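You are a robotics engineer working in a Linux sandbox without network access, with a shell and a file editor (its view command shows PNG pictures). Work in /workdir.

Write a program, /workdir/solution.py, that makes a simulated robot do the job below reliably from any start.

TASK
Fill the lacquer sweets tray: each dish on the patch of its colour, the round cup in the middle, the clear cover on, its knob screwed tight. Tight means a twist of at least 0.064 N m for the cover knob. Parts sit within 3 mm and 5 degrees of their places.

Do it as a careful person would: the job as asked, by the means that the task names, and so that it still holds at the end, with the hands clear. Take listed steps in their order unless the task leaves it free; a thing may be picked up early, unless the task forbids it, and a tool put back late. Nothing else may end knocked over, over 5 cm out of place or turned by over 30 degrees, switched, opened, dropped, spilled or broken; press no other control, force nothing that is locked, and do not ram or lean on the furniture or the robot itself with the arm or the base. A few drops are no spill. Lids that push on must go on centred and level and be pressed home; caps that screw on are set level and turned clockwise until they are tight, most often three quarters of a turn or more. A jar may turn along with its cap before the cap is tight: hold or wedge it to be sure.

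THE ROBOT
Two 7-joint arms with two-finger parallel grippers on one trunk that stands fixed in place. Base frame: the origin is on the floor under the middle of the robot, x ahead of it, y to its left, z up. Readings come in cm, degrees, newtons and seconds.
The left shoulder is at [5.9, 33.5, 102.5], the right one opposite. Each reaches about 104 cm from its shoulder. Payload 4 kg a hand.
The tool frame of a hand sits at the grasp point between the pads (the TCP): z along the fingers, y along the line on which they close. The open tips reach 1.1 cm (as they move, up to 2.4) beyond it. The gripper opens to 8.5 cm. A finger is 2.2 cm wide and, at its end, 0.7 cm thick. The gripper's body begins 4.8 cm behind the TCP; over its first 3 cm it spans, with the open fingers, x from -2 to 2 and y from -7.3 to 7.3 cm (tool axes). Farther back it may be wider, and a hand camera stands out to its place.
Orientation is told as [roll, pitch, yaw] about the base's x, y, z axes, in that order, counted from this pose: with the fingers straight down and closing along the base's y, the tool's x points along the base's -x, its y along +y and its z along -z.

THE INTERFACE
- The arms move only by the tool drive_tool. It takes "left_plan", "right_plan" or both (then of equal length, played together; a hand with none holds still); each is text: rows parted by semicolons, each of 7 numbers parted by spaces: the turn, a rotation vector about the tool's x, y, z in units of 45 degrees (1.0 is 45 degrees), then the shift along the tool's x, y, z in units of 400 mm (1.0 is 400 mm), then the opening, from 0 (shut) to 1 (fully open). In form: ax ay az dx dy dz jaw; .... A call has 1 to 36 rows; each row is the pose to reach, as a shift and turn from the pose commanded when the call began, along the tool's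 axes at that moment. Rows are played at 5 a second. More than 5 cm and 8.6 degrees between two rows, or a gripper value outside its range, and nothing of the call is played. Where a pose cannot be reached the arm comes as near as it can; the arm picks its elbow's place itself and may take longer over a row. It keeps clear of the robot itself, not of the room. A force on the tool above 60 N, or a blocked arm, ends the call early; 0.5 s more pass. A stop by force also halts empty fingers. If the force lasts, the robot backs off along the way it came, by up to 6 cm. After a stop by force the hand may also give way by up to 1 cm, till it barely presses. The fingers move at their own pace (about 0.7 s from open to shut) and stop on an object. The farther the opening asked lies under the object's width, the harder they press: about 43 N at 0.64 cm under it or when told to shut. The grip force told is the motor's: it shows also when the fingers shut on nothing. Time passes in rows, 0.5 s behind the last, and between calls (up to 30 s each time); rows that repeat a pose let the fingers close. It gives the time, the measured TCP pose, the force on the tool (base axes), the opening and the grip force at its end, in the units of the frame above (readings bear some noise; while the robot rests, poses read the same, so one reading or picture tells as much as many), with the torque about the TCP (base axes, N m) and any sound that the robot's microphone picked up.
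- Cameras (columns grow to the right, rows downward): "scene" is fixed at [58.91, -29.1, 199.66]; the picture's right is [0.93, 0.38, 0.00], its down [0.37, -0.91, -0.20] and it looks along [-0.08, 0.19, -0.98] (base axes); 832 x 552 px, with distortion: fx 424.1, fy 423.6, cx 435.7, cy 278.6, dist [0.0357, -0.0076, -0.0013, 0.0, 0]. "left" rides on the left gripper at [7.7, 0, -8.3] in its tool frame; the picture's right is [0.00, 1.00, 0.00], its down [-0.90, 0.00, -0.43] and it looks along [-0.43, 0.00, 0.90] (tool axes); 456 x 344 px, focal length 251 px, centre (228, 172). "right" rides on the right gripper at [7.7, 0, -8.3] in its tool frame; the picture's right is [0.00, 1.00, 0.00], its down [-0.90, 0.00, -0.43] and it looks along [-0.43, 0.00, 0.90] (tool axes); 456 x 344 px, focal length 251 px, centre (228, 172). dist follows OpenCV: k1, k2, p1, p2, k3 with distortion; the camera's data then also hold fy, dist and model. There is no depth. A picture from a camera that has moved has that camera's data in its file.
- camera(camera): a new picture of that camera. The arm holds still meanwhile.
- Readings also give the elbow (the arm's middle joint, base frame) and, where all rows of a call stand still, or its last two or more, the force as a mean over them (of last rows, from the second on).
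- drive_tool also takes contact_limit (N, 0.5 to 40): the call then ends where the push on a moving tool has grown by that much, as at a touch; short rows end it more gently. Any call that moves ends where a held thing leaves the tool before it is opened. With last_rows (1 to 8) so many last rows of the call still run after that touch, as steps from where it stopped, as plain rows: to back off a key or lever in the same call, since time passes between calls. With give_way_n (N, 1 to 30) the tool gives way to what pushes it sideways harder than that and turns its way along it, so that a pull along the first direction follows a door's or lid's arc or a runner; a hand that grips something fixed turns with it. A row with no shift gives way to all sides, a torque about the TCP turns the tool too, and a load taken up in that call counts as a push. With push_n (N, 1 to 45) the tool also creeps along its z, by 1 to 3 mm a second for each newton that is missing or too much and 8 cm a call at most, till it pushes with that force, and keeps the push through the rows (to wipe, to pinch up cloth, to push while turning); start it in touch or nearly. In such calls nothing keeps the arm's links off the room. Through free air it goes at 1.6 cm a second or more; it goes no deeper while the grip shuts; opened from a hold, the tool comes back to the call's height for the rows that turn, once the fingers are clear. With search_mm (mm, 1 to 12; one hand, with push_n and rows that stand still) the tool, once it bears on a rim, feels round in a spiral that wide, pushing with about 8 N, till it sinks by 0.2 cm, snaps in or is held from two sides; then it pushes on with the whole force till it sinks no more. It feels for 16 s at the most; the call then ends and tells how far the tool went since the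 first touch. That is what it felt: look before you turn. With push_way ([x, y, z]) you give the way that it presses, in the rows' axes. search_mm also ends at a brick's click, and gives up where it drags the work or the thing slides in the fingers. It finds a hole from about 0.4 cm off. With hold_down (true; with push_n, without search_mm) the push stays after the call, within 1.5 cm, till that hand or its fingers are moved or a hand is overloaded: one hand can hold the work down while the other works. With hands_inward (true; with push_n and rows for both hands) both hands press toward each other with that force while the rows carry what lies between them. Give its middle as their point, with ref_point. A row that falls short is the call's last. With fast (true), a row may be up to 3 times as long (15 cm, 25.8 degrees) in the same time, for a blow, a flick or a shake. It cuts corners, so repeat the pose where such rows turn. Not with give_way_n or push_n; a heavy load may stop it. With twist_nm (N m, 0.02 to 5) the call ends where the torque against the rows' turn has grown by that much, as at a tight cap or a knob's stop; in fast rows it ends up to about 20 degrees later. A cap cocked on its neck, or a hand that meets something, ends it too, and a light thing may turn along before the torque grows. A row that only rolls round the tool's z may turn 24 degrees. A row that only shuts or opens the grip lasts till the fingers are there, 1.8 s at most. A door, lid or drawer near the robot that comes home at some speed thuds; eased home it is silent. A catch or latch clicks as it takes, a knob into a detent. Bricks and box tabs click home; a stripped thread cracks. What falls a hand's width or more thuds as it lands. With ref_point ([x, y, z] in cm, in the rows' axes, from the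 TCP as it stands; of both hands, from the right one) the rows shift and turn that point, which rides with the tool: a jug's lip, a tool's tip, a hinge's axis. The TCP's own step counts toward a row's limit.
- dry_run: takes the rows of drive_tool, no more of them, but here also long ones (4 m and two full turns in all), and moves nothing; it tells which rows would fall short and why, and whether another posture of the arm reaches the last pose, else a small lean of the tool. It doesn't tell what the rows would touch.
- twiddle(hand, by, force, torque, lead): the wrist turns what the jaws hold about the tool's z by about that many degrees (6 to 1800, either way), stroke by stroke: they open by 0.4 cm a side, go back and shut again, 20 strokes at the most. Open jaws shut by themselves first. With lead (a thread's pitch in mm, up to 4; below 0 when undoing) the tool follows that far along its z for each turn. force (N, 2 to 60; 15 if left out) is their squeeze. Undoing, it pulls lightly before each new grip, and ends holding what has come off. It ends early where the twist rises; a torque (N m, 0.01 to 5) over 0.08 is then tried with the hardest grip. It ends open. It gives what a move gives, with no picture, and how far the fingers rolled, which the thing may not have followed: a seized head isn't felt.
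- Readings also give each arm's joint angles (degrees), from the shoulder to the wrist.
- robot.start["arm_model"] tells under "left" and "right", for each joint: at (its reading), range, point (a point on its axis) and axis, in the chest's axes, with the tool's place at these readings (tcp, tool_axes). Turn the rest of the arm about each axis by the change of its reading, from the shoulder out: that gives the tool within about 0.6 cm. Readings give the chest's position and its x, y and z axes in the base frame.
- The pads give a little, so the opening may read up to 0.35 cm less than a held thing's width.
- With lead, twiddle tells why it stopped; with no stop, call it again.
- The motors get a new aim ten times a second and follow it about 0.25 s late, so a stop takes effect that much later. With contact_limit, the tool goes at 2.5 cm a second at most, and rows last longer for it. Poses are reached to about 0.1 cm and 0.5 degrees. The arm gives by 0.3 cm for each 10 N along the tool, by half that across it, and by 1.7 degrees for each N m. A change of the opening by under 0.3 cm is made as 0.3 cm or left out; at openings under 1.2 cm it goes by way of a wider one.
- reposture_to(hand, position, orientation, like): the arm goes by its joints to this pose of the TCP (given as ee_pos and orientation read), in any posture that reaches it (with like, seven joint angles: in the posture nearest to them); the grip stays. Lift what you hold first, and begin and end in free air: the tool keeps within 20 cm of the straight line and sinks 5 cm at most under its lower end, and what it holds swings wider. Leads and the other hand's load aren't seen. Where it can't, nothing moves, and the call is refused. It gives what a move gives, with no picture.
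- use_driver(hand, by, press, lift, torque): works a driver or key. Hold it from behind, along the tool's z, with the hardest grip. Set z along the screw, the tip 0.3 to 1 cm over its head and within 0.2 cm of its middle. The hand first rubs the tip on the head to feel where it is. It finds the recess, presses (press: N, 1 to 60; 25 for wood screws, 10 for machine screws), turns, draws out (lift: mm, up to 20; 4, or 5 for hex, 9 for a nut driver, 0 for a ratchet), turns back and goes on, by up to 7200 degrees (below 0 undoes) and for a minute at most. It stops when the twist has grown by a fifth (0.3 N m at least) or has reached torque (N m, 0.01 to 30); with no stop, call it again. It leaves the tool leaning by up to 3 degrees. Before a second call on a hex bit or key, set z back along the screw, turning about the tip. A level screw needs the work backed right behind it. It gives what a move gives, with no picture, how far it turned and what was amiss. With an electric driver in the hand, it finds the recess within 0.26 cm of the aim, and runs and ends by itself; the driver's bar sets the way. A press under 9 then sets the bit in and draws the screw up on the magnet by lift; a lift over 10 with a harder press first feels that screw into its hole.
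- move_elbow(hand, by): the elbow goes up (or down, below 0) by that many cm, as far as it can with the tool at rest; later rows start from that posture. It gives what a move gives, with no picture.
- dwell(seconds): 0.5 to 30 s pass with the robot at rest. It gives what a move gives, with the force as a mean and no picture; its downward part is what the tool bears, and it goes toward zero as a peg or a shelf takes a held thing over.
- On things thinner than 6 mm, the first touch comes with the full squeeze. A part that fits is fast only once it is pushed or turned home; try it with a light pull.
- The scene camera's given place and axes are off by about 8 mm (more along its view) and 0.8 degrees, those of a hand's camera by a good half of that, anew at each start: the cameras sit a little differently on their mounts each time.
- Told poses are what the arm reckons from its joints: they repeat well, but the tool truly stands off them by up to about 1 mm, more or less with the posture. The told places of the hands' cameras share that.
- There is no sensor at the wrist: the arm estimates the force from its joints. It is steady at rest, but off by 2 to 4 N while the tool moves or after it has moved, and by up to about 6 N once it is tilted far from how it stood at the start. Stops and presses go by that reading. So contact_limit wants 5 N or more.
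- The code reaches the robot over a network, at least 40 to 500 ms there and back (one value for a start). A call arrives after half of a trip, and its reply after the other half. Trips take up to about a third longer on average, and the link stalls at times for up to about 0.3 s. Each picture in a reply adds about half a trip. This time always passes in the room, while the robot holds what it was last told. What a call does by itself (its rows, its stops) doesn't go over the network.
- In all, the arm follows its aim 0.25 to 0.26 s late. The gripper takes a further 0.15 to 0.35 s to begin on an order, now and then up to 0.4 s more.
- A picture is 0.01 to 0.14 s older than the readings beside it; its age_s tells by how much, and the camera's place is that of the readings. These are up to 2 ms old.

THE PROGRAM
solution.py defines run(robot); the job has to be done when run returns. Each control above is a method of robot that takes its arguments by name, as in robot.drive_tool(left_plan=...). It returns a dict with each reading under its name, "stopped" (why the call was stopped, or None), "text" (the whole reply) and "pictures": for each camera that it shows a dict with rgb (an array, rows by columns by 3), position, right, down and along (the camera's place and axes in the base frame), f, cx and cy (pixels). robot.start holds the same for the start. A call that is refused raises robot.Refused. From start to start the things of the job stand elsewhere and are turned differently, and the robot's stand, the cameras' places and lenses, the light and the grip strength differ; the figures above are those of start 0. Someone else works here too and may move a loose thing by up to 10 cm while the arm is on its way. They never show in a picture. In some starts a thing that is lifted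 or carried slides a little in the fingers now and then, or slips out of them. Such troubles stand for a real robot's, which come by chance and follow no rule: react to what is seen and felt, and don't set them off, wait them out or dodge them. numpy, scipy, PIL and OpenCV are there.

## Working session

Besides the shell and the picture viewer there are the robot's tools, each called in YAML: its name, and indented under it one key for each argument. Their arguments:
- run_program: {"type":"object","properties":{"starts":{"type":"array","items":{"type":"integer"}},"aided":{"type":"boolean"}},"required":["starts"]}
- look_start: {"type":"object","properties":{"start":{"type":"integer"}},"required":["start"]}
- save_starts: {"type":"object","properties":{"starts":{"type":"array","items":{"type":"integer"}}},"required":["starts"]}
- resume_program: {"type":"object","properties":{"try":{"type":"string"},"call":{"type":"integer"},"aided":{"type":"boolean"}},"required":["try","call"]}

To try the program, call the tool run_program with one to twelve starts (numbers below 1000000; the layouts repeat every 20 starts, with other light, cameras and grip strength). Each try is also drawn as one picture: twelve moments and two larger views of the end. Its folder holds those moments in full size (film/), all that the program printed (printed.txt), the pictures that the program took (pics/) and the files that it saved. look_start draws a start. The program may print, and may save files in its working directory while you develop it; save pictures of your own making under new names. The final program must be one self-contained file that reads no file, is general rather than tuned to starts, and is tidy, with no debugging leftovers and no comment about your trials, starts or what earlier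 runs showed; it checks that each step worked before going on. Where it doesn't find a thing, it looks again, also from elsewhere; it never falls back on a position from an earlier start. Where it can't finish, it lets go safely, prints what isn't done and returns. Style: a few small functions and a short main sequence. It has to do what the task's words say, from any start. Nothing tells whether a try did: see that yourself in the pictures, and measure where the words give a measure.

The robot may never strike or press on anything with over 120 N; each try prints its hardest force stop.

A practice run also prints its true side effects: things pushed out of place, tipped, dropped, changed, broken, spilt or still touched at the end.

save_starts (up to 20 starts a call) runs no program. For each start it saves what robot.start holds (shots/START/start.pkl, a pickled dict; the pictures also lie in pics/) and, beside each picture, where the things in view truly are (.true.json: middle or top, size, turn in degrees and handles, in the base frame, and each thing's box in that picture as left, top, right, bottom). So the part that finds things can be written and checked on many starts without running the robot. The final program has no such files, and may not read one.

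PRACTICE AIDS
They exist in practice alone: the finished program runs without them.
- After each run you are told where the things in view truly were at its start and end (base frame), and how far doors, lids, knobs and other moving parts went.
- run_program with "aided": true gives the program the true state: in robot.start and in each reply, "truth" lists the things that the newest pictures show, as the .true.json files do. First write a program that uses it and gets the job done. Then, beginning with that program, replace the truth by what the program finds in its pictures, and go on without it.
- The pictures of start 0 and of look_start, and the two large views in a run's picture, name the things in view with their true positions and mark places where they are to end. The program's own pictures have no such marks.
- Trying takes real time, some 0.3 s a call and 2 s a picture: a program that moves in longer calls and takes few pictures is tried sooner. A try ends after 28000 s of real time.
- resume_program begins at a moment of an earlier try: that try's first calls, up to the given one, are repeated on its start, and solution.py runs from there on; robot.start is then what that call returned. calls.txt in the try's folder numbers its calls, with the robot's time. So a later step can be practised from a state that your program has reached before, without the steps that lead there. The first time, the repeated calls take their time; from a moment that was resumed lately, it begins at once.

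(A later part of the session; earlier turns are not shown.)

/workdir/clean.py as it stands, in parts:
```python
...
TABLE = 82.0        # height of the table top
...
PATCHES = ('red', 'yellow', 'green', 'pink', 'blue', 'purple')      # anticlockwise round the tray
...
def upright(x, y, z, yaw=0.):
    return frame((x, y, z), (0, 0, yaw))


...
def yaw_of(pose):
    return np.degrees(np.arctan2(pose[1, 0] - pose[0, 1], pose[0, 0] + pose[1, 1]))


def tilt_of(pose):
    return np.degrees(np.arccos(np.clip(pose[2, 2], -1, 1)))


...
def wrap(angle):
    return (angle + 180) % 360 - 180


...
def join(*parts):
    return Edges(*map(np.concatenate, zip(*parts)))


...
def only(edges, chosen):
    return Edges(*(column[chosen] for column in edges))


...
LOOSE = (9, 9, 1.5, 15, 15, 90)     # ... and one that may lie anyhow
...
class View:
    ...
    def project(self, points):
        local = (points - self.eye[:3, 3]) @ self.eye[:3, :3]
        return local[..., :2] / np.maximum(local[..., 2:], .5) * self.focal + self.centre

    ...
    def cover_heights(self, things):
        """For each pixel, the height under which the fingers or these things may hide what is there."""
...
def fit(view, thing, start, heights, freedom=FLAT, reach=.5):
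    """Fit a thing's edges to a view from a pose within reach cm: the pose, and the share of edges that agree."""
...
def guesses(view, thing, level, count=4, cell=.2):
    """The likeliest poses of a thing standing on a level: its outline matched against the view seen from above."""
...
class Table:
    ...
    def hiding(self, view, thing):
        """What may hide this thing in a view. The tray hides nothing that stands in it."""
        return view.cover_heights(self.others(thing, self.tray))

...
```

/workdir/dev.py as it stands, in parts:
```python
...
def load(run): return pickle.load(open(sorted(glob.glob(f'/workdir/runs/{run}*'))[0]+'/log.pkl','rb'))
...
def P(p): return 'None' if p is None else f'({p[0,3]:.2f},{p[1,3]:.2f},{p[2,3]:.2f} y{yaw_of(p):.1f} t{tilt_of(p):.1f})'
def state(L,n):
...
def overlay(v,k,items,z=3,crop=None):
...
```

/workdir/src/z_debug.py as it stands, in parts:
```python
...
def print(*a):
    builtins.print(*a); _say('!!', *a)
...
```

View /workdir/v/s.png

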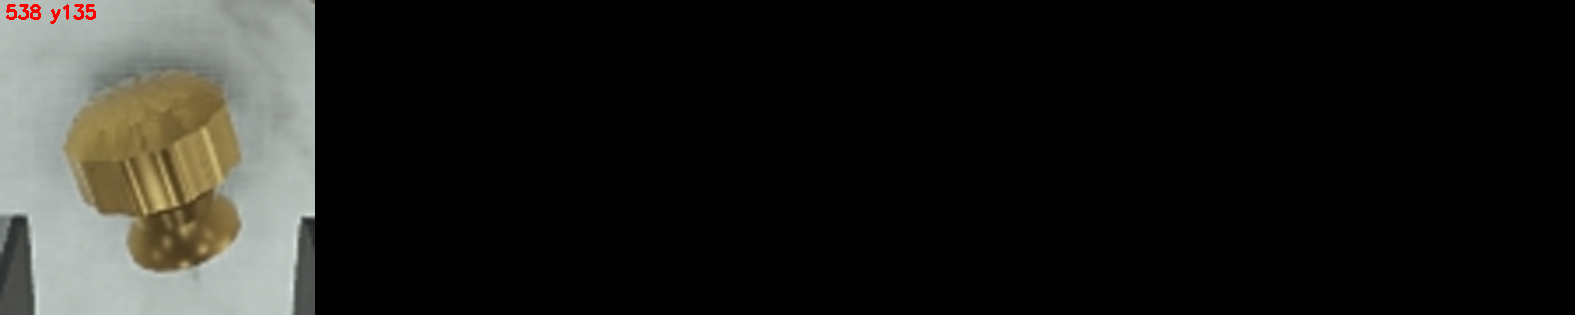

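```bash
cd /workdir; python - <<'EOF'
from dev import *
L=load('014_start24'); ims=[]
ns=[k['n'] for k in L['looks'] if k['n']>=283]
for n in ns:
    t,v,k=state(L,n); p=np.array([52.4,-22.3,83.4]); d=norm(v.eye[:3,3]-p)
    if d>30: continue
    c=v.project(p).astype(int); r=int(45*15/d); im=k['pic']['rgb'][c[1]-r:c[1]+r,c[0]-r:c[0]+r,::-1]
    if im.shape[:2]==(2*r,2*r):
        im=cv2.resize(im,(300,300),interpolation=cv2.INTER_CUBIC); cv2.putText(im,f"{n} y{yaw_of(k['hand']):.0f} d{d:.0f}",(5,18),0,.6,(0,0,255),2); ims.append(((round(yaw_of(k['hand'])/25),round(d/8)),im))
ims=list(dict(ims).values())[:10]
while len(ims)%5: ims.append(0*ims[0])
cv2.imwrite('v/s.png',np.vstack([np.hstack(ims[i:i+5]) for i in range(0,len(ims),5)]))
EOF
```

```text
(no output)
```

View /workdir/v/s.png

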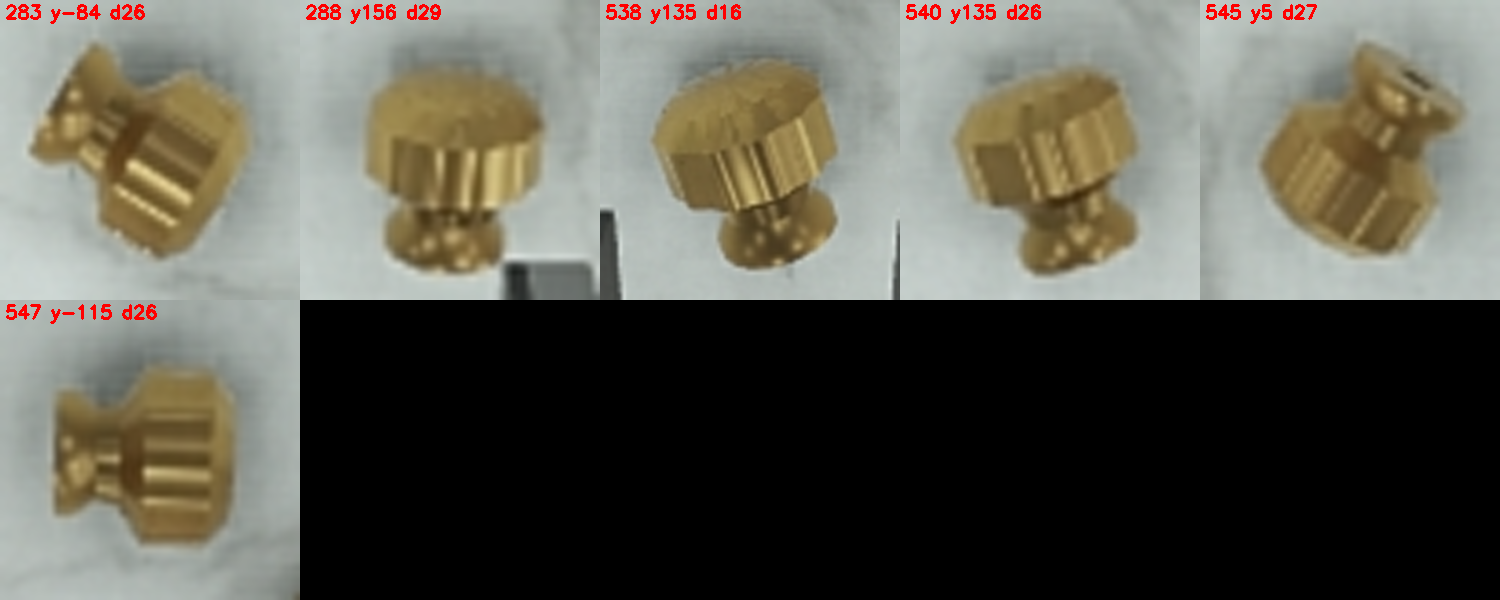

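```bash
cd /workdir; cat > t11.py <<'EOF'
from dev import *
ims=[]
for run in ('014_start21','014_start24'):
    L=load(run); ns=[k['n'] for k in L['looks'] if k['load']=='blue dish']
    for n in ns[:2]:
        t,v,k=state(L,n); d=t.dishes[4]; H=v.cover_heights([])
        pose,s=fit(v,d,d.pose,H,LOOSE,.5); p2,s2=fit(v,d,d.pose,H,(9,9,1.5,0,0,90),.5)
        print(run,n,P(inv(k['hand'])@d.pose),P(inv(k['hand'])@pose),round(s,2),P(inv(k['hand'])@p2),round(s2,2))
        ims.append(overlay(v,k,[(d,pose,H)],z=4,crop=(140,140,320,320)))
cv2.imwrite('v/s.png',cv2.resize(np.vstack([np.hstack(ims[:2]),np.hstack(ims[2:])]),None,fx=.8,fy=.8,interpolation=cv2.INTER_AREA))
EOF
rm -f v/s.png; python t11.py
```

```text
014_start21 126 (0.03,-0.01,-3.58 y-90.0 t0.2) (0.69,-0.06,-4.12 y-88.5 t6.7) 0.63 (0.04,-0.00,-3.62 y-90.1 t0.2) 0.73
014_start21 129 (0.69,-0.06,-4.12 y-88.5 t6.7) (1.03,-0.07,-4.32 y-87.3 t11.0) 0.61 (0.66,-0.05,-4.08 y-88.0 t6.7) 0.54
014_start24 199 (-0.03,-0.08,-3.55 y89.9 t0.1) (0.26,0.01,-3.68 y88.0 t0.9) 0.84 (0.23,0.03,-3.66 y88.1 t0.1) 0.82
014_start24 202 (0.26,0.01,-3.68 y88.0 t0.9) (1.19,0.06,-4.34 y85.1 t10.4) 0.67 (0.23,0.01,-3.65 y87.6 t0.9) 0.75
```

View /workdir/v/s.png

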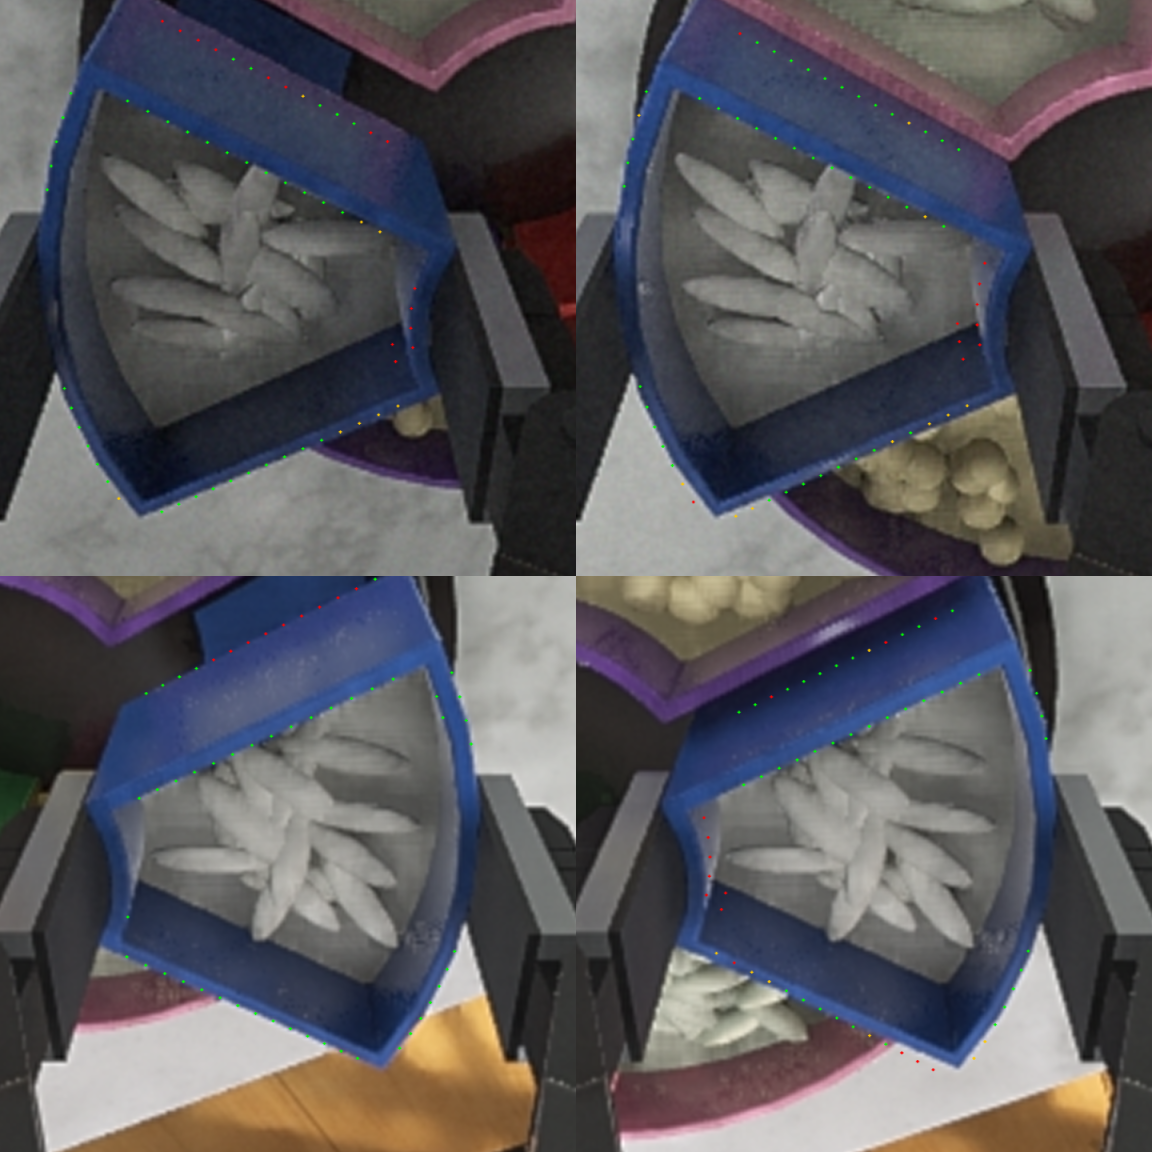

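```bash
cd /workdir; cat > t12.py <<'EOF'
from dev import *
for run in sys.argv[1:]:
    L=load(run); last=None
    for k in L['looks']:
        if not k['load']: continue
        t,v,k=state(L,k['n']); d=[x for x in t.things if x.name==k['load']][0]; H=v.cover_heights([])
        h=k['hold']; start=k['hand']@upright(*h[:3,3],yaw_of(h))
        if tilt_of(h)>4: start=last
        p1,s1=fit(v,d,start,H,(9,9,1.5,0,0,90),.6); last=p1
        p2,s2=fit(v,d,p1,H,LOOSE,.2)
        if d is not t.cover: d.edges=only(d.edges,d.edges.at[:,2]>1)
        p3,s3=fit(v,d,start,H,(9,9,1.5,0,0,90),.6)
        p4,s4=fit(v,d,start,H,LOOSE,.6)
        I=inv(k['hand']); print(run[:3],k['n'],d.name[:4],*[f'{P(I@p)} {s:.2f}' for p,s in ((p1,s1),(p2,s2),(p3,s3),(p4,s4))])
EOF
python t12.py 012 014_start21 014_start24 | awk 'NR%1==0' | cut -c1-190 | grep -v "^012.*yell" | head -70
```

```text
012 43 purp (0.11,-0.07,-3.58 y90.1 t0.0) 0.82 (0.19,-0.09,-3.64 y89.9 t1.3) 0.82 (0.09,-0.07,-3.56 y90.0 t0.0) 0.95 (0.11,-0.10,-3.58 y90.0 t0.8) 0.98
012 68 gree (0.19,0.06,-3.63 y90.2 t0.0) 0.84 (0.22,0.06,-3.66 y90.1 t0.3) 0.84 (0.19,0.06,-3.63 y90.2 t0.0) 1.00 (0.13,0.05,-3.59 y90.3 t0.5) 1.00
012 79 gree (0.42,0.10,-4.01 y87.9 t0.0) 0.82 (0.46,0.08,-4.03 y87.7 t0.7) 0.82 (0.41,0.09,-4.00 y87.8 t0.0) 0.98 (0.42,0.08,-4.00 y87.8 t0.5) 1.00
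012 95 gree (0.44,0.06,-4.33 y87.8 t0.0) 0.84 (0.52,0.05,-4.39 y87.6 t0.9) 0.84 (0.43,0.05,-4.32 y87.8 t0.0) 1.00 (0.42,0.04,-4.31 y87.8 t0.3) 1.00
012 114 red  (-0.03,-0.11,-3.51 y-90.6 t0.0) 0.79 (-0.06,-0.11,-3.48 y-90.7 t0.3) 0.79 (-0.03,-0.11,-3.51 y-90.6 t0.0) 0.95 (-0.08,-0.11,-3.47 y-90.7 t0.4) 0.95
012 124 red  (-0.33,-0.14,-3.67 y-93.6 t0.0) 0.67 (-0.45,-0.08,-3.55 y-93.7 t1.2) 0.82 (-0.32,-0.14,-3.68 y-93.6 t0.0) 0.91 (-0.52,-0.07,-3.49 y-93.8 t1.7) 0.98
012 140 pink (0.09,-0.08,-3.68 y90.0 t0.0) 0.81 (0.09,-0.10,-3.68 y90.0 t0.6) 0.81 (0.09,-0.08,-3.68 y90.1 t0.0) 0.93 (-0.08,-0.11,-3.54 y90.0 t1.2) 0.93
012 143 pink (0.10,-0.12,-3.65 y90.0 t0.0) 0.95 (0.10,-0.11,-3.65 y90.0 t0.0) 0.95 (0.09,-0.12,-3.64 y89.9 t0.0) 0.93 (0.07,-0.11,-3.63 y90.0 t0.2) 0.93
012 145 pink (0.10,-0.08,-3.71 y90.0 t0.0) 0.81 (0.10,-0.09,-3.70 y90.1 t0.3) 0.79 (0.10,-0.08,-3.70 y90.0 t0.0) 0.93 (-0.07,-0.10,-3.56 y90.2 t1.4) 0.91
012 147 pink (0.07,-0.10,-3.70 y90.0 t0.0) 0.93 (0.06,-0.09,-3.69 y90.0 t0.1) 0.95 (0.07,-0.09,-3.70 y90.0 t0.0) 0.91 (0.04,-0.09,-3.68 y90.0 t0.3) 0.91
012 149 pink (0.10,-0.11,-3.67 y90.1 t0.0) 0.81 (0.10,-0.13,-3.66 y90.2 t0.4) 0.79 (0.10,-0.11,-3.66 y90.1 t0.0) 0.95 (-0.07,-0.13,-3.52 y90.2 t1.4) 0.95
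012 173 blue (0.28,0.05,-3.70 y-88.6 t0.0) 0.75 (0.32,0.08,-3.73 y-88.5 t0.9) 0.75 (0.27,0.05,-3.69 y-88.6 t0.0) 0.98 (0.31,0.07,-3.73 y-88.5 t0.9) 0.98
012 310 cup (0.04,0.06,-5.21 y0.2 t0.0) 0.78 (-0.03,0.07,-5.17 y0.2 t0.5) 0.78 (0.04,0.06,-5.21 y0.2 t0.0) 0.78 (-0.03,0.07,-5.17 y0.2 t0.5) 0.78
012 330 knob (-0.13,0.02,-3.47 y14.8 t0.0) 0.70 (-0.15,0.03,-3.45 y14.8 t0.5) 0.68 (-0.13,0.02,-3.47 y14.8 t0.0) 0.91 (-0.15,0.03,-3.45 y14.8 t0.4) 0.89
012 340 knob (-0.17,0.01,-3.19 y14.8 t0.0) 0.56 (-0.23,0.02,-2.92 y14.8 t8.8) 0.60 (-0.18,-0.01,-3.26 y14.8 t0.0) 0.00 (-0.18,-0.01,-3.26 y14.8 t0.0) 0.00
012 370 cove (0.02,0.04,-9.05 y149.9 t0.0) 0.84 (0.02,0.04,-9.06 y149.9 t0.3) 0.85 (0.02,0.04,-9.05 y149.9 t0.0) 0.84 (0.02,0.04,-9.05 y149.9 t0.3) 0.87
014 44 purp (0.04,0.00,-3.62 y89.6 t0.0) 0.84 (0.09,-0.01,-3.65 y89.4 t0.9) 0.84 (0.01,0.00,-3.60 y89.4 t0.0) 0.98 (0.05,-0.01,-3.62 y89.4 t0.7) 1.00
014 47 purp (0.00,-0.00,-3.58 y89.5 t0.0) 0.98 (0.02,-0.03,-3.59 y89.4 t0.8) 0.98 (0.01,-0.00,-3.59 y89.4 t0.0) 0.95 (0.07,-0.01,-3.64 y89.2 t0.8) 0.98
014 64 gree (-0.01,0.01,-3.58 y89.8 t0.0) 0.86 (0.05,0.01,-3.63 y89.6 t0.7) 0.86 (-0.02,0.01,-3.58 y89.8 t0.0) 1.00 (-0.07,0.01,-3.54 y89.8 t0.5) 1.00
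014 67 gree (-0.01,0.02,-3.59 y89.6 t0.0) 1.00 (0.04,0.00,-3.63 y89.4 t1.1) 1.00 (-0.04,0.02,-3.56 y89.5 t0.0) 1.00 (-0.07,0.00,-3.54 y89.5 t0.4) 1.00
014 85 pink (-0.01,0.00,-3.61 y89.0 t0.0) 0.84 (0.07,-0.02,-3.68 y88.8 t1.0) 0.83 (-0.02,0.00,-3.60 y88.9 t0.0) 0.98 (-0.01,-0.02,-3.61 y88.9 t0.6) 0.98
014 88 pink (-0.01,-0.00,-3.60 y88.9 t0.0) 0.98 (0.04,-0.02,-3.64 y88.8 t0.8) 0.98 (-0.02,-0.00,-3.59 y88.9 t0.0) 1.00 (0.01,-0.02,-3.62 y88.8 t0.6) 1.00
014 103 red  (0.01,0.00,-3.61 y-89.9 t0.0) 0.81 (0.04,-0.01,-3.64 y-89.9 t0.4) 0.83 (0.00,0.00,-3.61 y-89.9 t0.0) 0.97 (-0.04,-0.01,-3.57 y-90.1 t0.7) 0.97
014 106 red  (0.02,-0.01,-3.62 y-89.8 t0.0) 0.87 (0.12,-0.01,-3.69 y-89.6 t1.2) 0.87 (-0.01,0.00,-3.59 y-89.9 t0.0) 0.95 (-0.03,0.00,-3.57 y-89.9 t0.3) 0.95
014 126 blue (0.04,0.01,-3.62 y-90.1 t0.0) 0.73 (-0.02,0.00,-3.57 y-90.2 t0.7) 0.71 (0.04,0.01,-3.62 y-90.1 t0.0) 0.98 (-0.01,0.00,-3.58 y-90.1 t0.6) 0.98
014 129 blue (0.57,-0.36,-1.76 y-86.8 t6.7) 0.28 (0.57,-0.36,-1.76 y-86.9 t6.7) 0.28 (0.45,-0.24,-1.76 y-88.9 t6.7) 0.03 (0.45,-0.24,-1.76 y-88.9 t6.7) 0.03
014 135 blue (0.99,-0.03,-4.29 y-86.7 t11.4) 0.46 (0.18,-0.01,-3.74 y-89.7 t1.6) 0.98 (1.01,-0.05,-4.32 y-86.8 t11.4) 0.59 (0.18,-0.01,-3.74 y-89.6 t1.5) 0.98
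014 138 blue (0.03,-0.00,-3.61 y-89.9 t0.0) 0.73 (0.13,-0.00,-3.69 y-89.6 t1.2) 0.75 (0.02,-0.00,-3.61 y-89.8 t0.0) 0.95 (0.13,-0.00,-3.69 y-89.6 t1.2) 1.00
014 144 blue (1.67,-0.79,-6.61 y-89.9 t7.8) 0.08 (1.97,-1.17,-6.05 y-90.0 t13.8) 0.39 (1.67,-0.79,-6.61 y-89.9 t7.8) 0.08 (1.97,-1.16,-6.04 y-89.9 t13.8) 0.51
014 147 blue (0.03,-0.00,-3.61 y-89.8 t0.0) 0.74 (0.11,0.00,-3.68 y-89.6 t1.2) 0.75 (0.03,-0.00,-3.61 y-89.8 t0.0) 1.00 (0.12,0.01,-3.68 y-89.6 t1.2) 1.00
014 153 blue (0.99,-0.07,-4.28 y-86.5 t10.6) 0.43 (0.14,-0.01,-3.71 y-89.7 t1.0) 1.00 (0.99,-0.07,-4.28 y-86.5 t10.6) 0.54 (0.16,-0.01,-3.73 y-89.7 t1.2) 1.00
014 156 blue (0.03,0.00,-3.61 y-89.8 t0.0) 0.75 (0.11,-0.00,-3.68 y-89.7 t0.9) 0.75 (0.03,0.00,-3.62 y-89.9 t0.0) 1.00 (0.11,-0.00,-3.68 y-89.7 t0.9) 1.00
014 173 yell (0.06,-0.01,-3.66 y-89.6 t0.0) 0.85 (0.10,0.00,-3.70 y-89.3 t0.9) 0.84 (0.05,-0.01,-3.66 y-89.6 t0.0) 1.00 (0.05,0.01,-3.66 y-89.5 t0.7) 0.98
014 176 yell (0.05,-0.00,-3.64 y-89.5 t0.0) 0.78 (0.09,0.01,-3.68 y-89.3 t0.8) 0.78 (0.04,-0.00,-3.64 y-89.6 t0.0) 1.00 (0.07,0.01,-3.66 y-89.4 t0.7) 1.00
014 194 cup (0.03,0.01,-5.17 y0.4 t0.0) 0.86 (0.06,0.02,-5.19 y0.4 t0.3) 0.87 (0.03,0.01,-5.17 y0.4 t0.0) 0.86 (0.06,0.02,-5.19 y0.4 t0.3) 0.87
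014 197 cup (0.02,0.01,-5.16 y0.4 t0.0) 1.00 (0.08,0.01,-5.19 y0.4 t0.4) 1.00 (0.02,0.01,-5.16 y0.4 t0.0) 1.00 (0.08,0.01,-5.19 y0.4 t0.4) 1.00
014 214 knob (1.08,-0.02,-4.50 y-0.0 t0.0) 0.60 (0.99,-0.05,-4.51 y0.0 t6.2) 0.67 (0.13,0.00,-3.62 y-0.0 t0.0) 0.88 (0.05,-0.02,-3.56 y-0.0 t1.4) 0.83
014 220 knob (-0.18,0.05,-3.18 y-0.0 t0.0) 0.82 (-0.20,0.07,-3.21 y-0.0 t3.7) 0.93 (-0.25,0.09,-3.11 y-0.0 t0.0) 0.72 (-0.61,-0.07,-2.79 y-0.0 t7.7) 0.68
014 258 cove (0.01,0.00,-8.93 y-105.2 t0.0) 0.74 (0.01,0.00,-8.91 y-105.2 t0.5) 0.75 (0.01,0.00,-8.93 y-105.2 t0.0) 0.74 (0.01,-0.06,-8.72 y-105.2 t1.3) 0.68
014 261 cove (0.07,0.02,-8.68 y-105.2 t0.0) 0.47 (0.05,0.07,-8.68 y-105.2 t0.9) 0.58 (0.07,0.02,-8.68 y-105.2 t0.0) 0.47 (0.02,-0.04,-8.74 y-105.2 t1.3) 0.57
014 68 yell (0.00,0.02,-3.61 y-90.3 t0.0) 0.84 (0.01,0.02,-3.62 y-90.3 t0.0) 0.84 (-0.00,0.02,-3.61 y-90.4 t0.0) 1.00 (-0.09,0.03,-3.53 y-90.5 t0.9) 0.98
014 71 yell (-0.01,0.03,-3.58 y-90.2 t0.0) 1.00 (0.00,0.05,-3.60 y-90.1 t0.7) 1.00 (-0.01,0.03,-3.59 y-90.2 t0.0) 1.00 (-0.11,0.05,-3.50 y-90.3 t0.9) 0.98
014 87 purp (0.08,0.03,-3.60 y89.5 t0.0) 0.82 (0.13,0.01,-3.65 y89.3 t0.9) 0.82 (0.06,0.02,-3.59 y89.5 t0.0) 0.98 (0.06,0.00,-3.58 y89.4 t0.5) 0.98
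014 90 purp (0.08,0.02,-3.60 y89.5 t0.0) 0.95 (0.10,0.01,-3.62 y89.4 t0.5) 0.96 (0.06,0.02,-3.58 y89.3 t0.0) 0.93 (0.11,0.01,-3.62 y89.2 t0.8) 0.93
014 110 gree (0.06,-0.01,-3.66 y-89.4 t0.0) 0.98 (0.07,-0.03,-3.67 y-89.4 t0.3) 0.98 (0.04,-0.01,-3.64 y-89.4 t0.0) 0.98 (0.02,-0.02,-3.62 y-89.5 t0.3) 0.98
014 130 gree (0.06,0.03,-3.61 y89.2 t0.0) 0.82 (0.11,0.02,-3.65 y89.1 t0.7) 0.82 (0.05,0.03,-3.60 y89.2 t0.0) 0.98 (0.12,0.02,-3.66 y89.0 t0.8) 0.98
014 133 gree (0.08,0.03,-3.63 y89.4 t0.0) 1.00 (0.09,0.04,-3.63 y89.4 t0.3) 1.00 (0.06,0.03,-3.61 y89.4 t0.0) 1.00 (0.07,0.04,-3.62 y89.4 t0.2) 0.98
014 160 red  (0.05,0.03,-3.66 y90.0 t0.0) 0.73 (0.04,0.00,-3.65 y89.9 t0.7) 0.77 (0.05,0.03,-3.66 y90.0 t0.0) 0.98 (-0.02,-0.01,-3.60 y90.0 t0.8) 1.00
014 163 red  (0.05,0.03,-3.66 y90.0 t0.0) 0.73 (0.06,0.02,-3.67 y90.0 t0.3) 0.75 (0.05,0.03,-3.66 y90.0 t0.0) 0.98 (0.06,0.02,-3.67 y89.9 t0.3) 1.00
014 179 pink (-0.03,0.02,-3.65 y-90.6 t0.0) 0.74 (-0.00,0.04,-3.67 y-90.5 t0.9) 0.76 (-0.04,0.02,-3.65 y-90.6 t0.0) 0.95 (0.02,0.04,-3.69 y-90.5 t1.1) 0.95
014 182 pink (-0.05,0.03,-3.62 y-90.6 t0.0) 0.75 (-0.04,0.06,-3.63 y-90.4 t0.9) 0.75 (-0.05,0.03,-3.62 y-90.6 t0.0) 1.00 (-0.04,0.06,-3.63 y-90.4 t1.0) 1.00
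014 199 blue (0.22,0.03,-3.66 y88.1 t0.0) 0.82 (0.26,0.01,-3.68 y88.0 t0.8) 0.84 (0.21,0.03,-3.65 y88.1 t0.0) 1.00 (0.23,0.01,-3.66 y88.0 t0.7) 1.00
014 202 blue (0.20,0.03,-3.62 y87.8 t0.0) 0.75 (0.27,-0.01,-3.68 y87.4 t1.7) 0.76 (0.19,0.03,-3.62 y87.8 t0.0) 0.98 (0.18,-0.01,-3.61 y87.7 t1.2) 0.98
014 208 blue (1.17,0.05,-4.33 y85.4 t9.7) 0.47 (0.26,0.02,-3.69 y88.1 t0.6) 0.98 (1.17,0.05,-4.33 y85.4 t9.7) 0.55 (0.30,0.02,-3.73 y88.0 t0.9) 0.95
014 211 blue (0.20,0.03,-3.62 y87.9 t0.0) 0.75 (0.21,-0.01,-3.63 y87.8 t1.0) 0.75 (0.20,0.03,-3.62 y87.9 t0.0) 1.00 (0.21,-0.00,-3.63 y87.8 t0.9) 1.00
014 217 blue (0.59,-0.11,-3.87 y89.5 t10.5) 0.51 (0.31,0.02,-3.73 y88.0 t1.0) 1.00 (0.59,-0.11,-3.87 y89.5 t10.5) 0.51 (0.35,0.02,-3.76 y88.0 t1.3) 1.00
014 220 blue (0.44,0.03,-3.93 y86.0 t0.0) 0.91 (0.51,-0.01,-3.99 y85.8 t1.5) 0.93 (0.43,0.02,-3.92 y85.9 t0.0) 0.98 (0.49,-0.01,-3.97 y85.8 t1.4) 1.00
014 239 cup (-0.02,-0.00,-5.20 y0.3 t0.0) 0.73 (-0.07,-0.01,-5.16 y0.3 t0.4) 0.73 (-0.02,-0.00,-5.20 y0.3 t0.0) 0.73 (-0.07,-0.01,-5.16 y0.3 t0.4) 0.73
014 257 cup (0.03,0.03,-5.27 y-45.2 t0.0) 0.86 (-0.01,0.02,-5.24 y-45.2 t0.3) 0.86 (0.03,0.03,-5.27 y-45.2 t0.0) 0.86 (-0.01,0.02,-5.25 y-45.2 t0.2) 0.86
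014 260 cup (0.01,0.02,-5.24 y-45.2 t0.0) 1.00 (0.02,0.02,-5.24 y-45.2 t0.1) 1.00 (0.01,0.02,-5.24 y-45.2 t0.0) 1.00 (0.03,0.02,-5.25 y-45.2 t0.1) 1.00
```

```bash
cd /workdir; sed -n '/^> start_knob/,/^> tighten/p' runs/014_start21/debug.txt | grep -vE "seated\? [^c]|^> turn_knob" | cut -c1-175 | awk 'NR>8' | head -100; cat > t11.py <<'EOF'
from dev import *
ims=[]
L=load('014_start21')
for n in (214,258,261):
    t,v,k=state(L,n); d=[x for x in t.things if x.name==k['load']][0]; H=v.cover_heights([])
    pose,s=fit(v,d,d.pose,H,LOOSE,.5)
    ims.append(overlay(v,k,[(d,pose,H)],z=2,crop=(90,0,370,330) if n==214 else (30,0,430,330)))
cv2.imwrite('v/s.png',cv2.resize(np.hstack(ims),None,fx=.85,fy=.85,interpolation=cv2.INTER_AREA))
EOF
rm -f v/s.png; python t11.py
```

```text
  211 t377.0 r n1 (37.65,-20.73,87.01 y0.0 t0.1) w22 j7 152.9 jaw 3.0 27.2 F[0.3, -0.4, 0.1] Tz 0.02   
> set_on  right cover  
  212 t378.0 r n2 (37.61,-20.73,89.55 y0.0 t0.1) w22 j7 153.7 jaw 3.0 26.9 F[2.1, 0.4, -1.1] Tz 0.14   
  213 t380.8 r n11 (44.23,-36.65,94.36 y-29.8 t0.4) w25 j7 154.7 jaw 3.0 26.6 F[0.4, 0.1, 2.4] Tz 0.15   
  214 LOOK right
     fit knob (44.26,-36.71,90.80 y-29.8 t1.6) 0.62
     hold (-0.01,-0.06,-3.53 y0.0 t0.1) -> (0.04,-0.02,-3.56 y-0.0 t1.7) [-1.02  1.47  0.  ]
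     search cover (44.30,-36.73,82.00 y0.0 t0.0) 0.99
> lower right 
  215 t381.8 r n1 (44.14,-36.79,94.44 y-29.8 t1.7) w25 j7 155.6 jaw 3.0 27.1 F[1.7, -1.0, 0.8] Tz 0.2   
  216 t386.4 r n20 (44.11,-36.72,92.07 y-29.8 t1.5) w25 j7 156.2 jaw 3.0 27.2 F[0.8, 0.2, 3.7] Tz 0.02 {'contact_limit': 6}  
  217 t389.0 r n10 (44.17,-36.70,91.32 y-29.8 t1.8) w25 j7 155.9 jaw 3.0 26.7 F[2.8, 0.9, 4.0] Tz 0.03 {'contact_limit': 6} stopped in row 10 (right hand): the force on the to
   < lower -0.05424550495871472
   < set_on 0.05424550495871472
  218 t398.5 r n34 (44.11,-36.72,91.14 y61.4 t2.2) w294 j7 -81.7 jaw 3.0 26.4 F[1.5, -1.0, 1.5] Tz 0.04 {'push_n': 8, 'twist_nm': 0.2} stopped in row 32 (right hand): the torq
   < turn_knob 268.79472499419
> lifts_cover  right
  219 t399.3 r n1 (44.10,-36.73,92.85 y61.4 t2.2) w294 j7 -83.7 jaw 3.0 26.8 F[3.1, -0.1, 0.4] Tz -0.01   
  220 LOOK right
     fit cover (44.15,-36.68,83.67 y0.0 t0.1) 0.99
  221 t403.2 r n14 (44.15,-36.67,91.12 y61.4 t2.2) w294 j7 -81.9 jaw 3.0 26.6 F[2.2, -0.9, 1.3] Tz 0.13 {'contact_limit': 6} stopped in row 14 (right hand): the force on the t
   < lifts_cover True
> let_go right
  222 t404.2 r n1 (44.15,-36.67,91.12 y61.4 t2.2) w294 j7 -81.9 jaw 3.92 0.0 F[2.3, -0.6, 1.2] Tz 0.13   
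  223 t405.4 r n3 (43.92,-36.76,96.15 y61.4 t2.2) w294 j7 -87.6 jaw 3.92 0.1 F[3.4, -0.6, 3.3] Tz 0.04   
> screw  cover
  224 t406.9 r n4 (44.25,-36.77,94.36 y60.3 t0.1) w295 j7 -87.1 jaw 3.92 0.0 F[0.7, 0.6, 0.0] Tz 0.03   
  225 LOOK right
     search cover (44.21,-36.62,82.00 y0.0 t0.0) 0.91
  226 t407.9 r n1 (44.21,-36.69,94.37 y60.4 t0.1) w295 j7 -87.2 jaw 3.92 0.0 F[1.0, 0.1, 1.1] Tz 0.06   
  227 t410.9 r n12 (44.19,-36.56,90.88 y59.8 t0.1) w296 j7 -84.5 jaw 3.92 0.0 F[2.8, -0.7, 3.3] Tz 0.02 {'contact_limit': 7}  
  228 t415.1 r n12 (44.27,-36.63,90.93 y-30.0 t0.4) w25 j7 94.9 jaw 3.92 0.2 F[0.4, -0.6, 1.4] Tz -0.12   
  229 t415.9 r n1 (44.24,-36.62,90.90 y-30.3 t0.2) w26 j7 94.6 jaw 3.92 0.0 F[1.5, -0.3, 2.1] Tz -0.03   
  230 t417.9 r n1 (44.21,-36.50,90.92 y-29.8 t0.2) w25 j7 94.9 jaw 2.96 32.6 F[2.3, 1.5, 2.2] Tz -0.11   
  231 t420.7 r n29 (44.25,-36.47,90.91 y-62.4 t0.3) w58 j7 67.2 jaw 2.96 32.2 F[1.1, -1.8, 2.9] Tz 0.15 {'push_n': 14, 'twist_nm': 0.2} stopped in row 7 (right hand): the torq
   < turn_knob 32.64939804012299
  232 t421.9 r n1 (44.25,-36.46,90.91 y-62.4 t0.3) w58 j7 67.2 jaw 3.92 0.0 F[1.3, -1.3, 2.8] Tz 0.12   
  233 t423.0 r n2 (44.28,-36.51,90.90 y-32.3 t0.3) w28 j7 92.4 jaw 3.92 0.1 F[1.6, 1.5, 1.5] Tz 0.09   
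  234 t423.8 r n1 (44.24,-36.52,90.91 y-32.5 t0.2) w28 j7 92.2 jaw 3.92 0.1 F[1.7, 2.3, 0.4] Tz 0.09   
  235 t425.2 r n1 (44.23,-36.53,90.92 y-32.5 t0.2) w28 j7 92.1 jaw 2.96 26.5 F[0.6, 1.8, 1.5] Tz 0.11   
  236 t433.1 r n34 (44.28,-36.49,90.89 y-92.0 t0.3) w88 j7 42.1 jaw 2.96 26.9 F[1.9, 1.2, 13.6] Tz 0.16 {'push_n': 14, 'twist_nm': 0.2}  
  237 t434.9 r n1 (44.28,-36.49,90.89 y-92.0 t0.3) w88 j7 42.1 jaw 3.92 0.0 F[1.6, 2.1, 2.5] Tz 0.18   
  238 t436.3 r n3 (44.18,-36.41,90.39 y-31.8 t0.1) w27 j7 88.9 jaw 3.92 0.1 F[-0.4, -1.1, 3.1] Tz 0.04   
  239 t437.1 r n1 (44.35,-36.57,90.94 y-32.3 t0.1) w28 j7 89.2 jaw 3.92 0.0 F[2.8, 0.3, 1.2] Tz -0.11   
  240 t438.4 r n1 (44.35,-36.56,90.93 y-32.3 t0.1) w28 j7 89.2 jaw 2.96 25.8 F[2.2, 0.4, 1.6] Tz -0.11   
  241 t441.4 r n29 (44.31,-36.62,90.92 y-70.4 t0.1) w66 j7 56.5 jaw 2.96 26.2 F[1.4, 0.1, 4.3] Tz 0.11 {'push_n': 14, 'twist_nm': 0.2} stopped in row 8 (right hand): the torqu
   < turn_knob 38.00597231020255
> let_go right
  242 t442.6 r n1 (44.31,-36.61,90.92 y-70.4 t0.1) w66 j7 56.5 jaw 3.92 0.1 F[1.6, 0.6, 3.8] Tz 0.08   
  243 t443.8 r n3 (44.35,-36.59,95.92 y-70.4 t0.1) w66 j7 59.5 jaw 3.92 0.1 F[3.2, 1.3, 0.8] Tz -0.03   
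   < screw False
> review  purple dish blue dish red dish pink dish yellow dish green dish cup
  244 t447.5 r n15 (40.00,-43.96,107.99 y-32.4 t0.1) w15 j7 113.4 jaw 3.92 0.1 F[2.4, -0.4, 1.0] Tz -0.09   
  245 t452.0 l n19 (45.80,7.25,98.93 y-18.0 t0.2) w15 j7 165.3 jaw 6.68 0.0 F[-1.0, 0.3, -2.0] Tz 0.01   
  246 LOOK left
     search tray (45.73,7.17,82.00 y-1.9 t0.0) 0.97
     seated? cup (-0.01,0.03,0.00 y0.0 t0.0) 0.98
   < review True pur(-0.02,0.03,0.00 y-0.4 t0.0) blu(-0.01,-0.01,0.00 y0.6 t0.0) red(-0.09,-0.05,0.00 y0.6 t0.0) pin(0.03,-0.05,0.00 y-0.8 t0.0) yel(-0.02,-0.03,0.00 y0.1 t0.0
> bring  cover
> pick  right cover
  247 t456.8 l n19 (39.93,44.01,108.05 y32.4 t0.2) w15 j7 168.5 jaw 6.68 0.1 F[-0.2, -1.5, 1.3] Tz -0.29   
  248 t459.4 r n10 (44.28,-36.46,94.25 y-25.6 t0.3) w21 j7 103.4 jaw 3.92 0.0 F[1.4, 1.1, 2.0] Tz 0.11   
  249 LOOK right
     search cover (44.27,-36.56,82.00 y-130.2 t0.0) 0.89
  250 t460.4 r n1 (44.31,-36.59,94.39 y-25.6 t0.3) w21 j7 103.6 jaw 3.92 0.0 F[1.7, 2.0, -0.7] Tz 0.14   
  251 t463.5 r n12 (44.23,-36.53,90.97 y-25.1 t0.3) w21 j7 101.7 jaw 3.92 0.0 F[1.2, 0.7, 2.0] Tz 0.05 {'contact_limit': 7}  
  252 t465.3 r n1 (44.22,-36.53,90.95 y-25.0 t0.3) w20 j7 101.7 jaw 2.92 32.1 F[1.2, 0.3, 1.9] Tz 0.03   
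  253 t466.1 r n1 (44.22,-36.55,92.44 y-25.0 t0.3) w20 j7 102.9 jaw 2.92 32.2 F[1.9, 2.1, -0.3] Tz -0.04   
> set_on  right tray 
  254 t467.4 r n3 (44.24,-36.57,97.53 y-25.1 t0.3) w21 j7 106.3 jaw 2.92 31.8 F[1.7, 0.4, 0.8] Tz 0.02   
  255 t472.0 r n20 (45.82,7.08,97.56 y25.1 t0.1) w20 j7 124.7 jaw 2.92 32.8 F[0.9, 0.8, 1.3] Tz 0.02   
  256 t472.8 r n1 (45.80,7.07,97.54 y25.0 t0.1) w21 j7 124.7 jaw 2.92 31.8 F[0.8, 1.1, 1.0] Tz 0.01   
  257 t474.1 r n1 (45.82,7.08,95.72 y25.0 t0.1) w21 j7 123.8 jaw 2.92 31.8 F[0.5, 1.2, 1.6] Tz 0.17 {'contact_limit': 10}  
  258 LOOK right
     fit cover (45.85,7.05,87.00 y-80.2 t1.2) 0.66
     hold (0.01,-0.00,-8.95 y-105.2 t0.3) -> (0.01,-0.06,-8.72 y-105.2 t1.3) [-0.62 -0.79  0.  ]
     search tray (45.71,7.19,82.00 y-2.0 t0.0) 0.88
> lower right 
  259 t475.2 r n1 (45.54,7.10,95.69 y25.1 t1.2) w21 j7 122.8 jaw 2.92 32.5 F[1.4, 0.6, -0.4] Tz 0.18   
  260 t477.6 r n9 (45.57,7.14,93.10 y25.0 t1.2) w21 j7 121.3 jaw 2.92 32.4 F[0.8, 1.4, 0.5] Tz 0.13 {'contact_limit': 6}  
   < lower 1.5863946835602007
  261 LOOK right
     fit cover (45.70,7.24,84.37 y-80.2 t0.2) 0.57
     hold (0.01,-0.06,-8.72 y-105.2 t1.3) -> (0.01,-0.05,-8.73 y-105.2 t1.3) [-0.14  0.06 -0.  ]
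     search tray (45.67,7.20,82.00 y-2.1 t0.0) 0.77
> lower right 
  262 t478.6 r n1 (45.49,7.12,93.09 y25.0 t1.2) w21 j7 121.1 jaw 2.92 32.3 F[1.0, 0.2, 1.7] Tz 0.15   
  263 t482.5 r n18 (45.55,7.15,91.71 y25.0 t1.3) w21 j7 120.3 jaw 2.92 32.6 F[0.3, 0.3, 3.9] Tz 0.05 {'contact_limit': 6} stopped in row 17 (right hand): the force on the tool
   < lower 0.17997253439355632
   < set_on 0.17997253439355632
> let_go right
  264 t483.7 r n1 (45.55,7.15,91.71 y25.0 t1.3) w21 j7 120.3 jaw 3.96 0.1 F[0.3, -0.3, 3.1] Tz 0.07   
  265 t484.9 r n3 (45.42,7.03,96.73 y25.0 t1.4) w21 j7 123.0 jaw 3.96 0.0 F[2.9, 0.0, 0.0] Tz -0.08   
> review  cover
  266 t486.4 r n4 (45.61,7.14,99.02 y24.9 t0.1) w21 j7 125.7 jaw 3.96 0.0 F[1.2, -0.2, 0.5] Tz -0.22   
  267 LOOK right
     search tray (45.67,7.22,82.00 y-2.0 t0.0) 0.84
     seated? cover (-0.07,-0.07,0.00 y0.0 t0.0) 0.66
   < review True cov(-0.07,-0.07,0.00 y0.0 t0.0)
> tighten  cover
```

View /workdir/v/s.png

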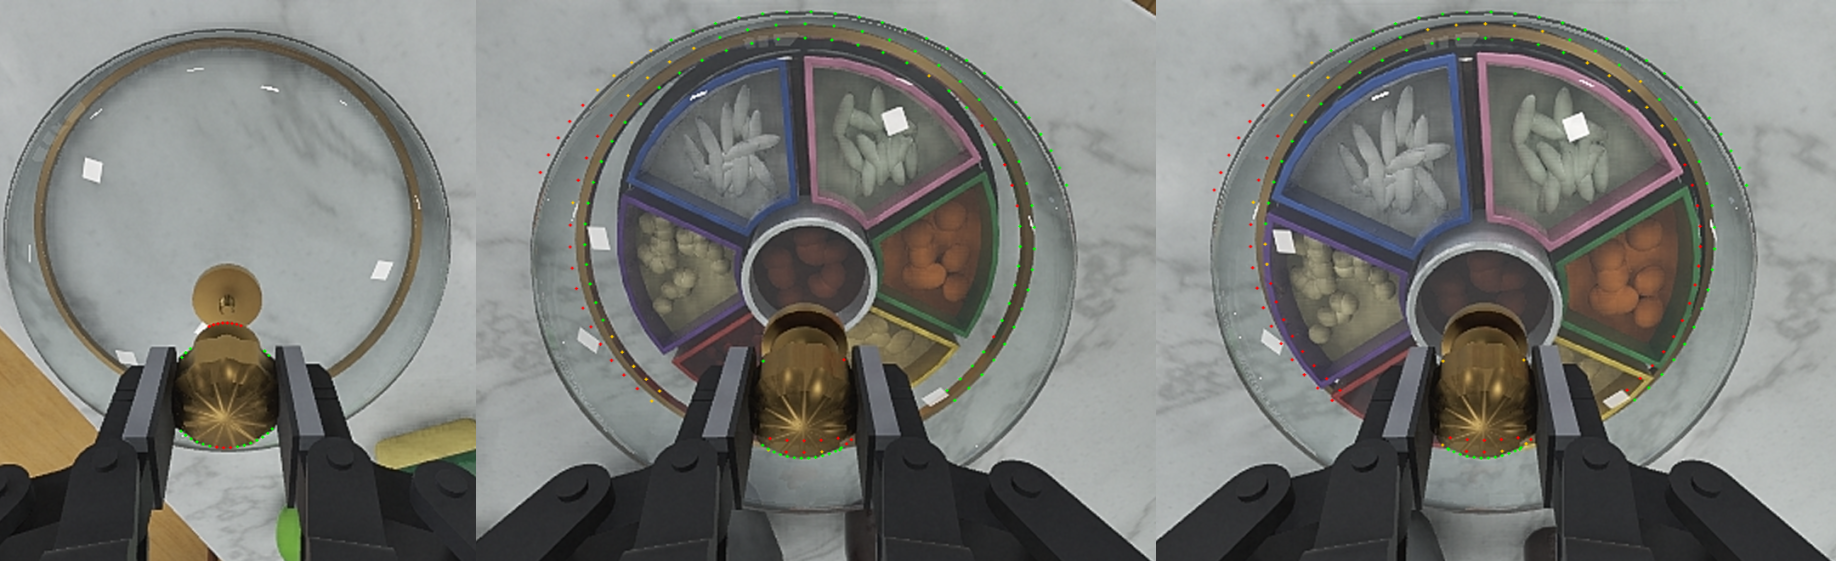

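```bash
cd /workdir; ls shots | tr '\n' ' '; ls shots/1 shots/1/pics; cat > t13.py <<'EOF'
from dev import *
def truth(layout):
    out={}
    for f in glob.glob(f'shots/{layout}/**/*.true.json',recursive=True):
        d=json.load(open(f)); d=d['things'] if isinstance(d,dict) else d
        for x in d: out[x['name']]=x
    return out
if __name__=='__main__':
  for run,lay in (('012',1),('014_start21',1),('014_start24',4)):
    L=load(run); T=truth(lay); ks=[k for k in L['looks'] if k['n']<40 and k['poses']['cover'] is None][-14:]
    for foot in (1,0):
        out=[]
        for i,c in enumerate(PATCHES):
            tr=T[c+' sweets dish']; good,bad=[],[]
            for k in ks:
                t,v,_=state(L,k['n']); d=t.dishes[i]; H=t.hiding(v,d)
                if not foot: d.edges=only(d.edges,d.edges.at[:,2]>1)
                for g in guesses(v,d,TABLE):
                    p,s=fit(v,d,g,H,reach=.8)
                    ok=norm(p[:2,3]-tr['centre'][:2])<.9 and abs(wrap(yaw_of(p)-tr['yaw']-90))<8
                    (good if ok else bad).append(s)
            out.append(f"{c} {np.round(sorted(good)[::-1][:1],2)} / {np.round(sorted(bad)[::-1][:2],2)}")
        print(run,foot,' '.join(out))
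EOF
time python t13.py
```

```text
0 1 10 11 12 13 14 15 16 17 18 19 2 3 4 5 6 7 8 9 shots/1:
pics
start.pkl

shots/1/pics:
000_left.json
000_left.png
000_left.true.json
000_right.json
000_right.png
000_right.true.json
000_scene.json
000_scene.png
000_scene.true.json
012 1 red [0.79] / [0.51 0.42] yellow [0.65] / [0.45 0.4 ] green [0.99] / [0.6  0.56] pink [0.79] / [0.5  0.49] blue [0.9] / [1.   0.67] purple [0.96] / [0.62 0.52]
012 0 red [0.71] / [0.46 0.41] yellow [0.65] / [0.47 0.45] green [0.98] / [0.61 0.56] pink [0.72] / [0.49 0.48] blue [0.91] / [1.   0.73] purple [0.93] / [0.53 0.52]
014_start21 1 red [1.] / [0.61 0.52] yellow [0.96] / [0.56 0.56] green [1.] / [0.65 0.64] pink [1.] / [0.61 0.53] blue [1.] / [0.66 0.62] purple [0.99] / [0.59 0.56]
014_start21 0 red [1.] / [0.64 0.59] yellow [0.96] / [0.56 0.55] green [1.] / [0.65 0.59] pink [1.] / [0.57 0.52] blue [1.] / [0.67 0.65] purple [0.96] / [0.64 0.56]
014_start24 1 red [1.] / [0.54 0.54] yellow [0.68] / [0.49 0.47] green [0.93] / [0.54 0.51] pink [0.99] / [0.57 0.54] blue [0.97] / [0.62 0.59] purple [1.] / [0.59 0.58]
014_start24 0 red [1.] / [0.53 0.52] yellow [0.61] / [0.53 0.53] green [0.93] / [0.55 0.54] pink [0.98] / [0.54 0.53] blue [0.94] / [0.73 0.66] purple [1.] / [0.65 0.62]
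real	1m59.844s
user	1m59.591s
sys	0m0.455s
```

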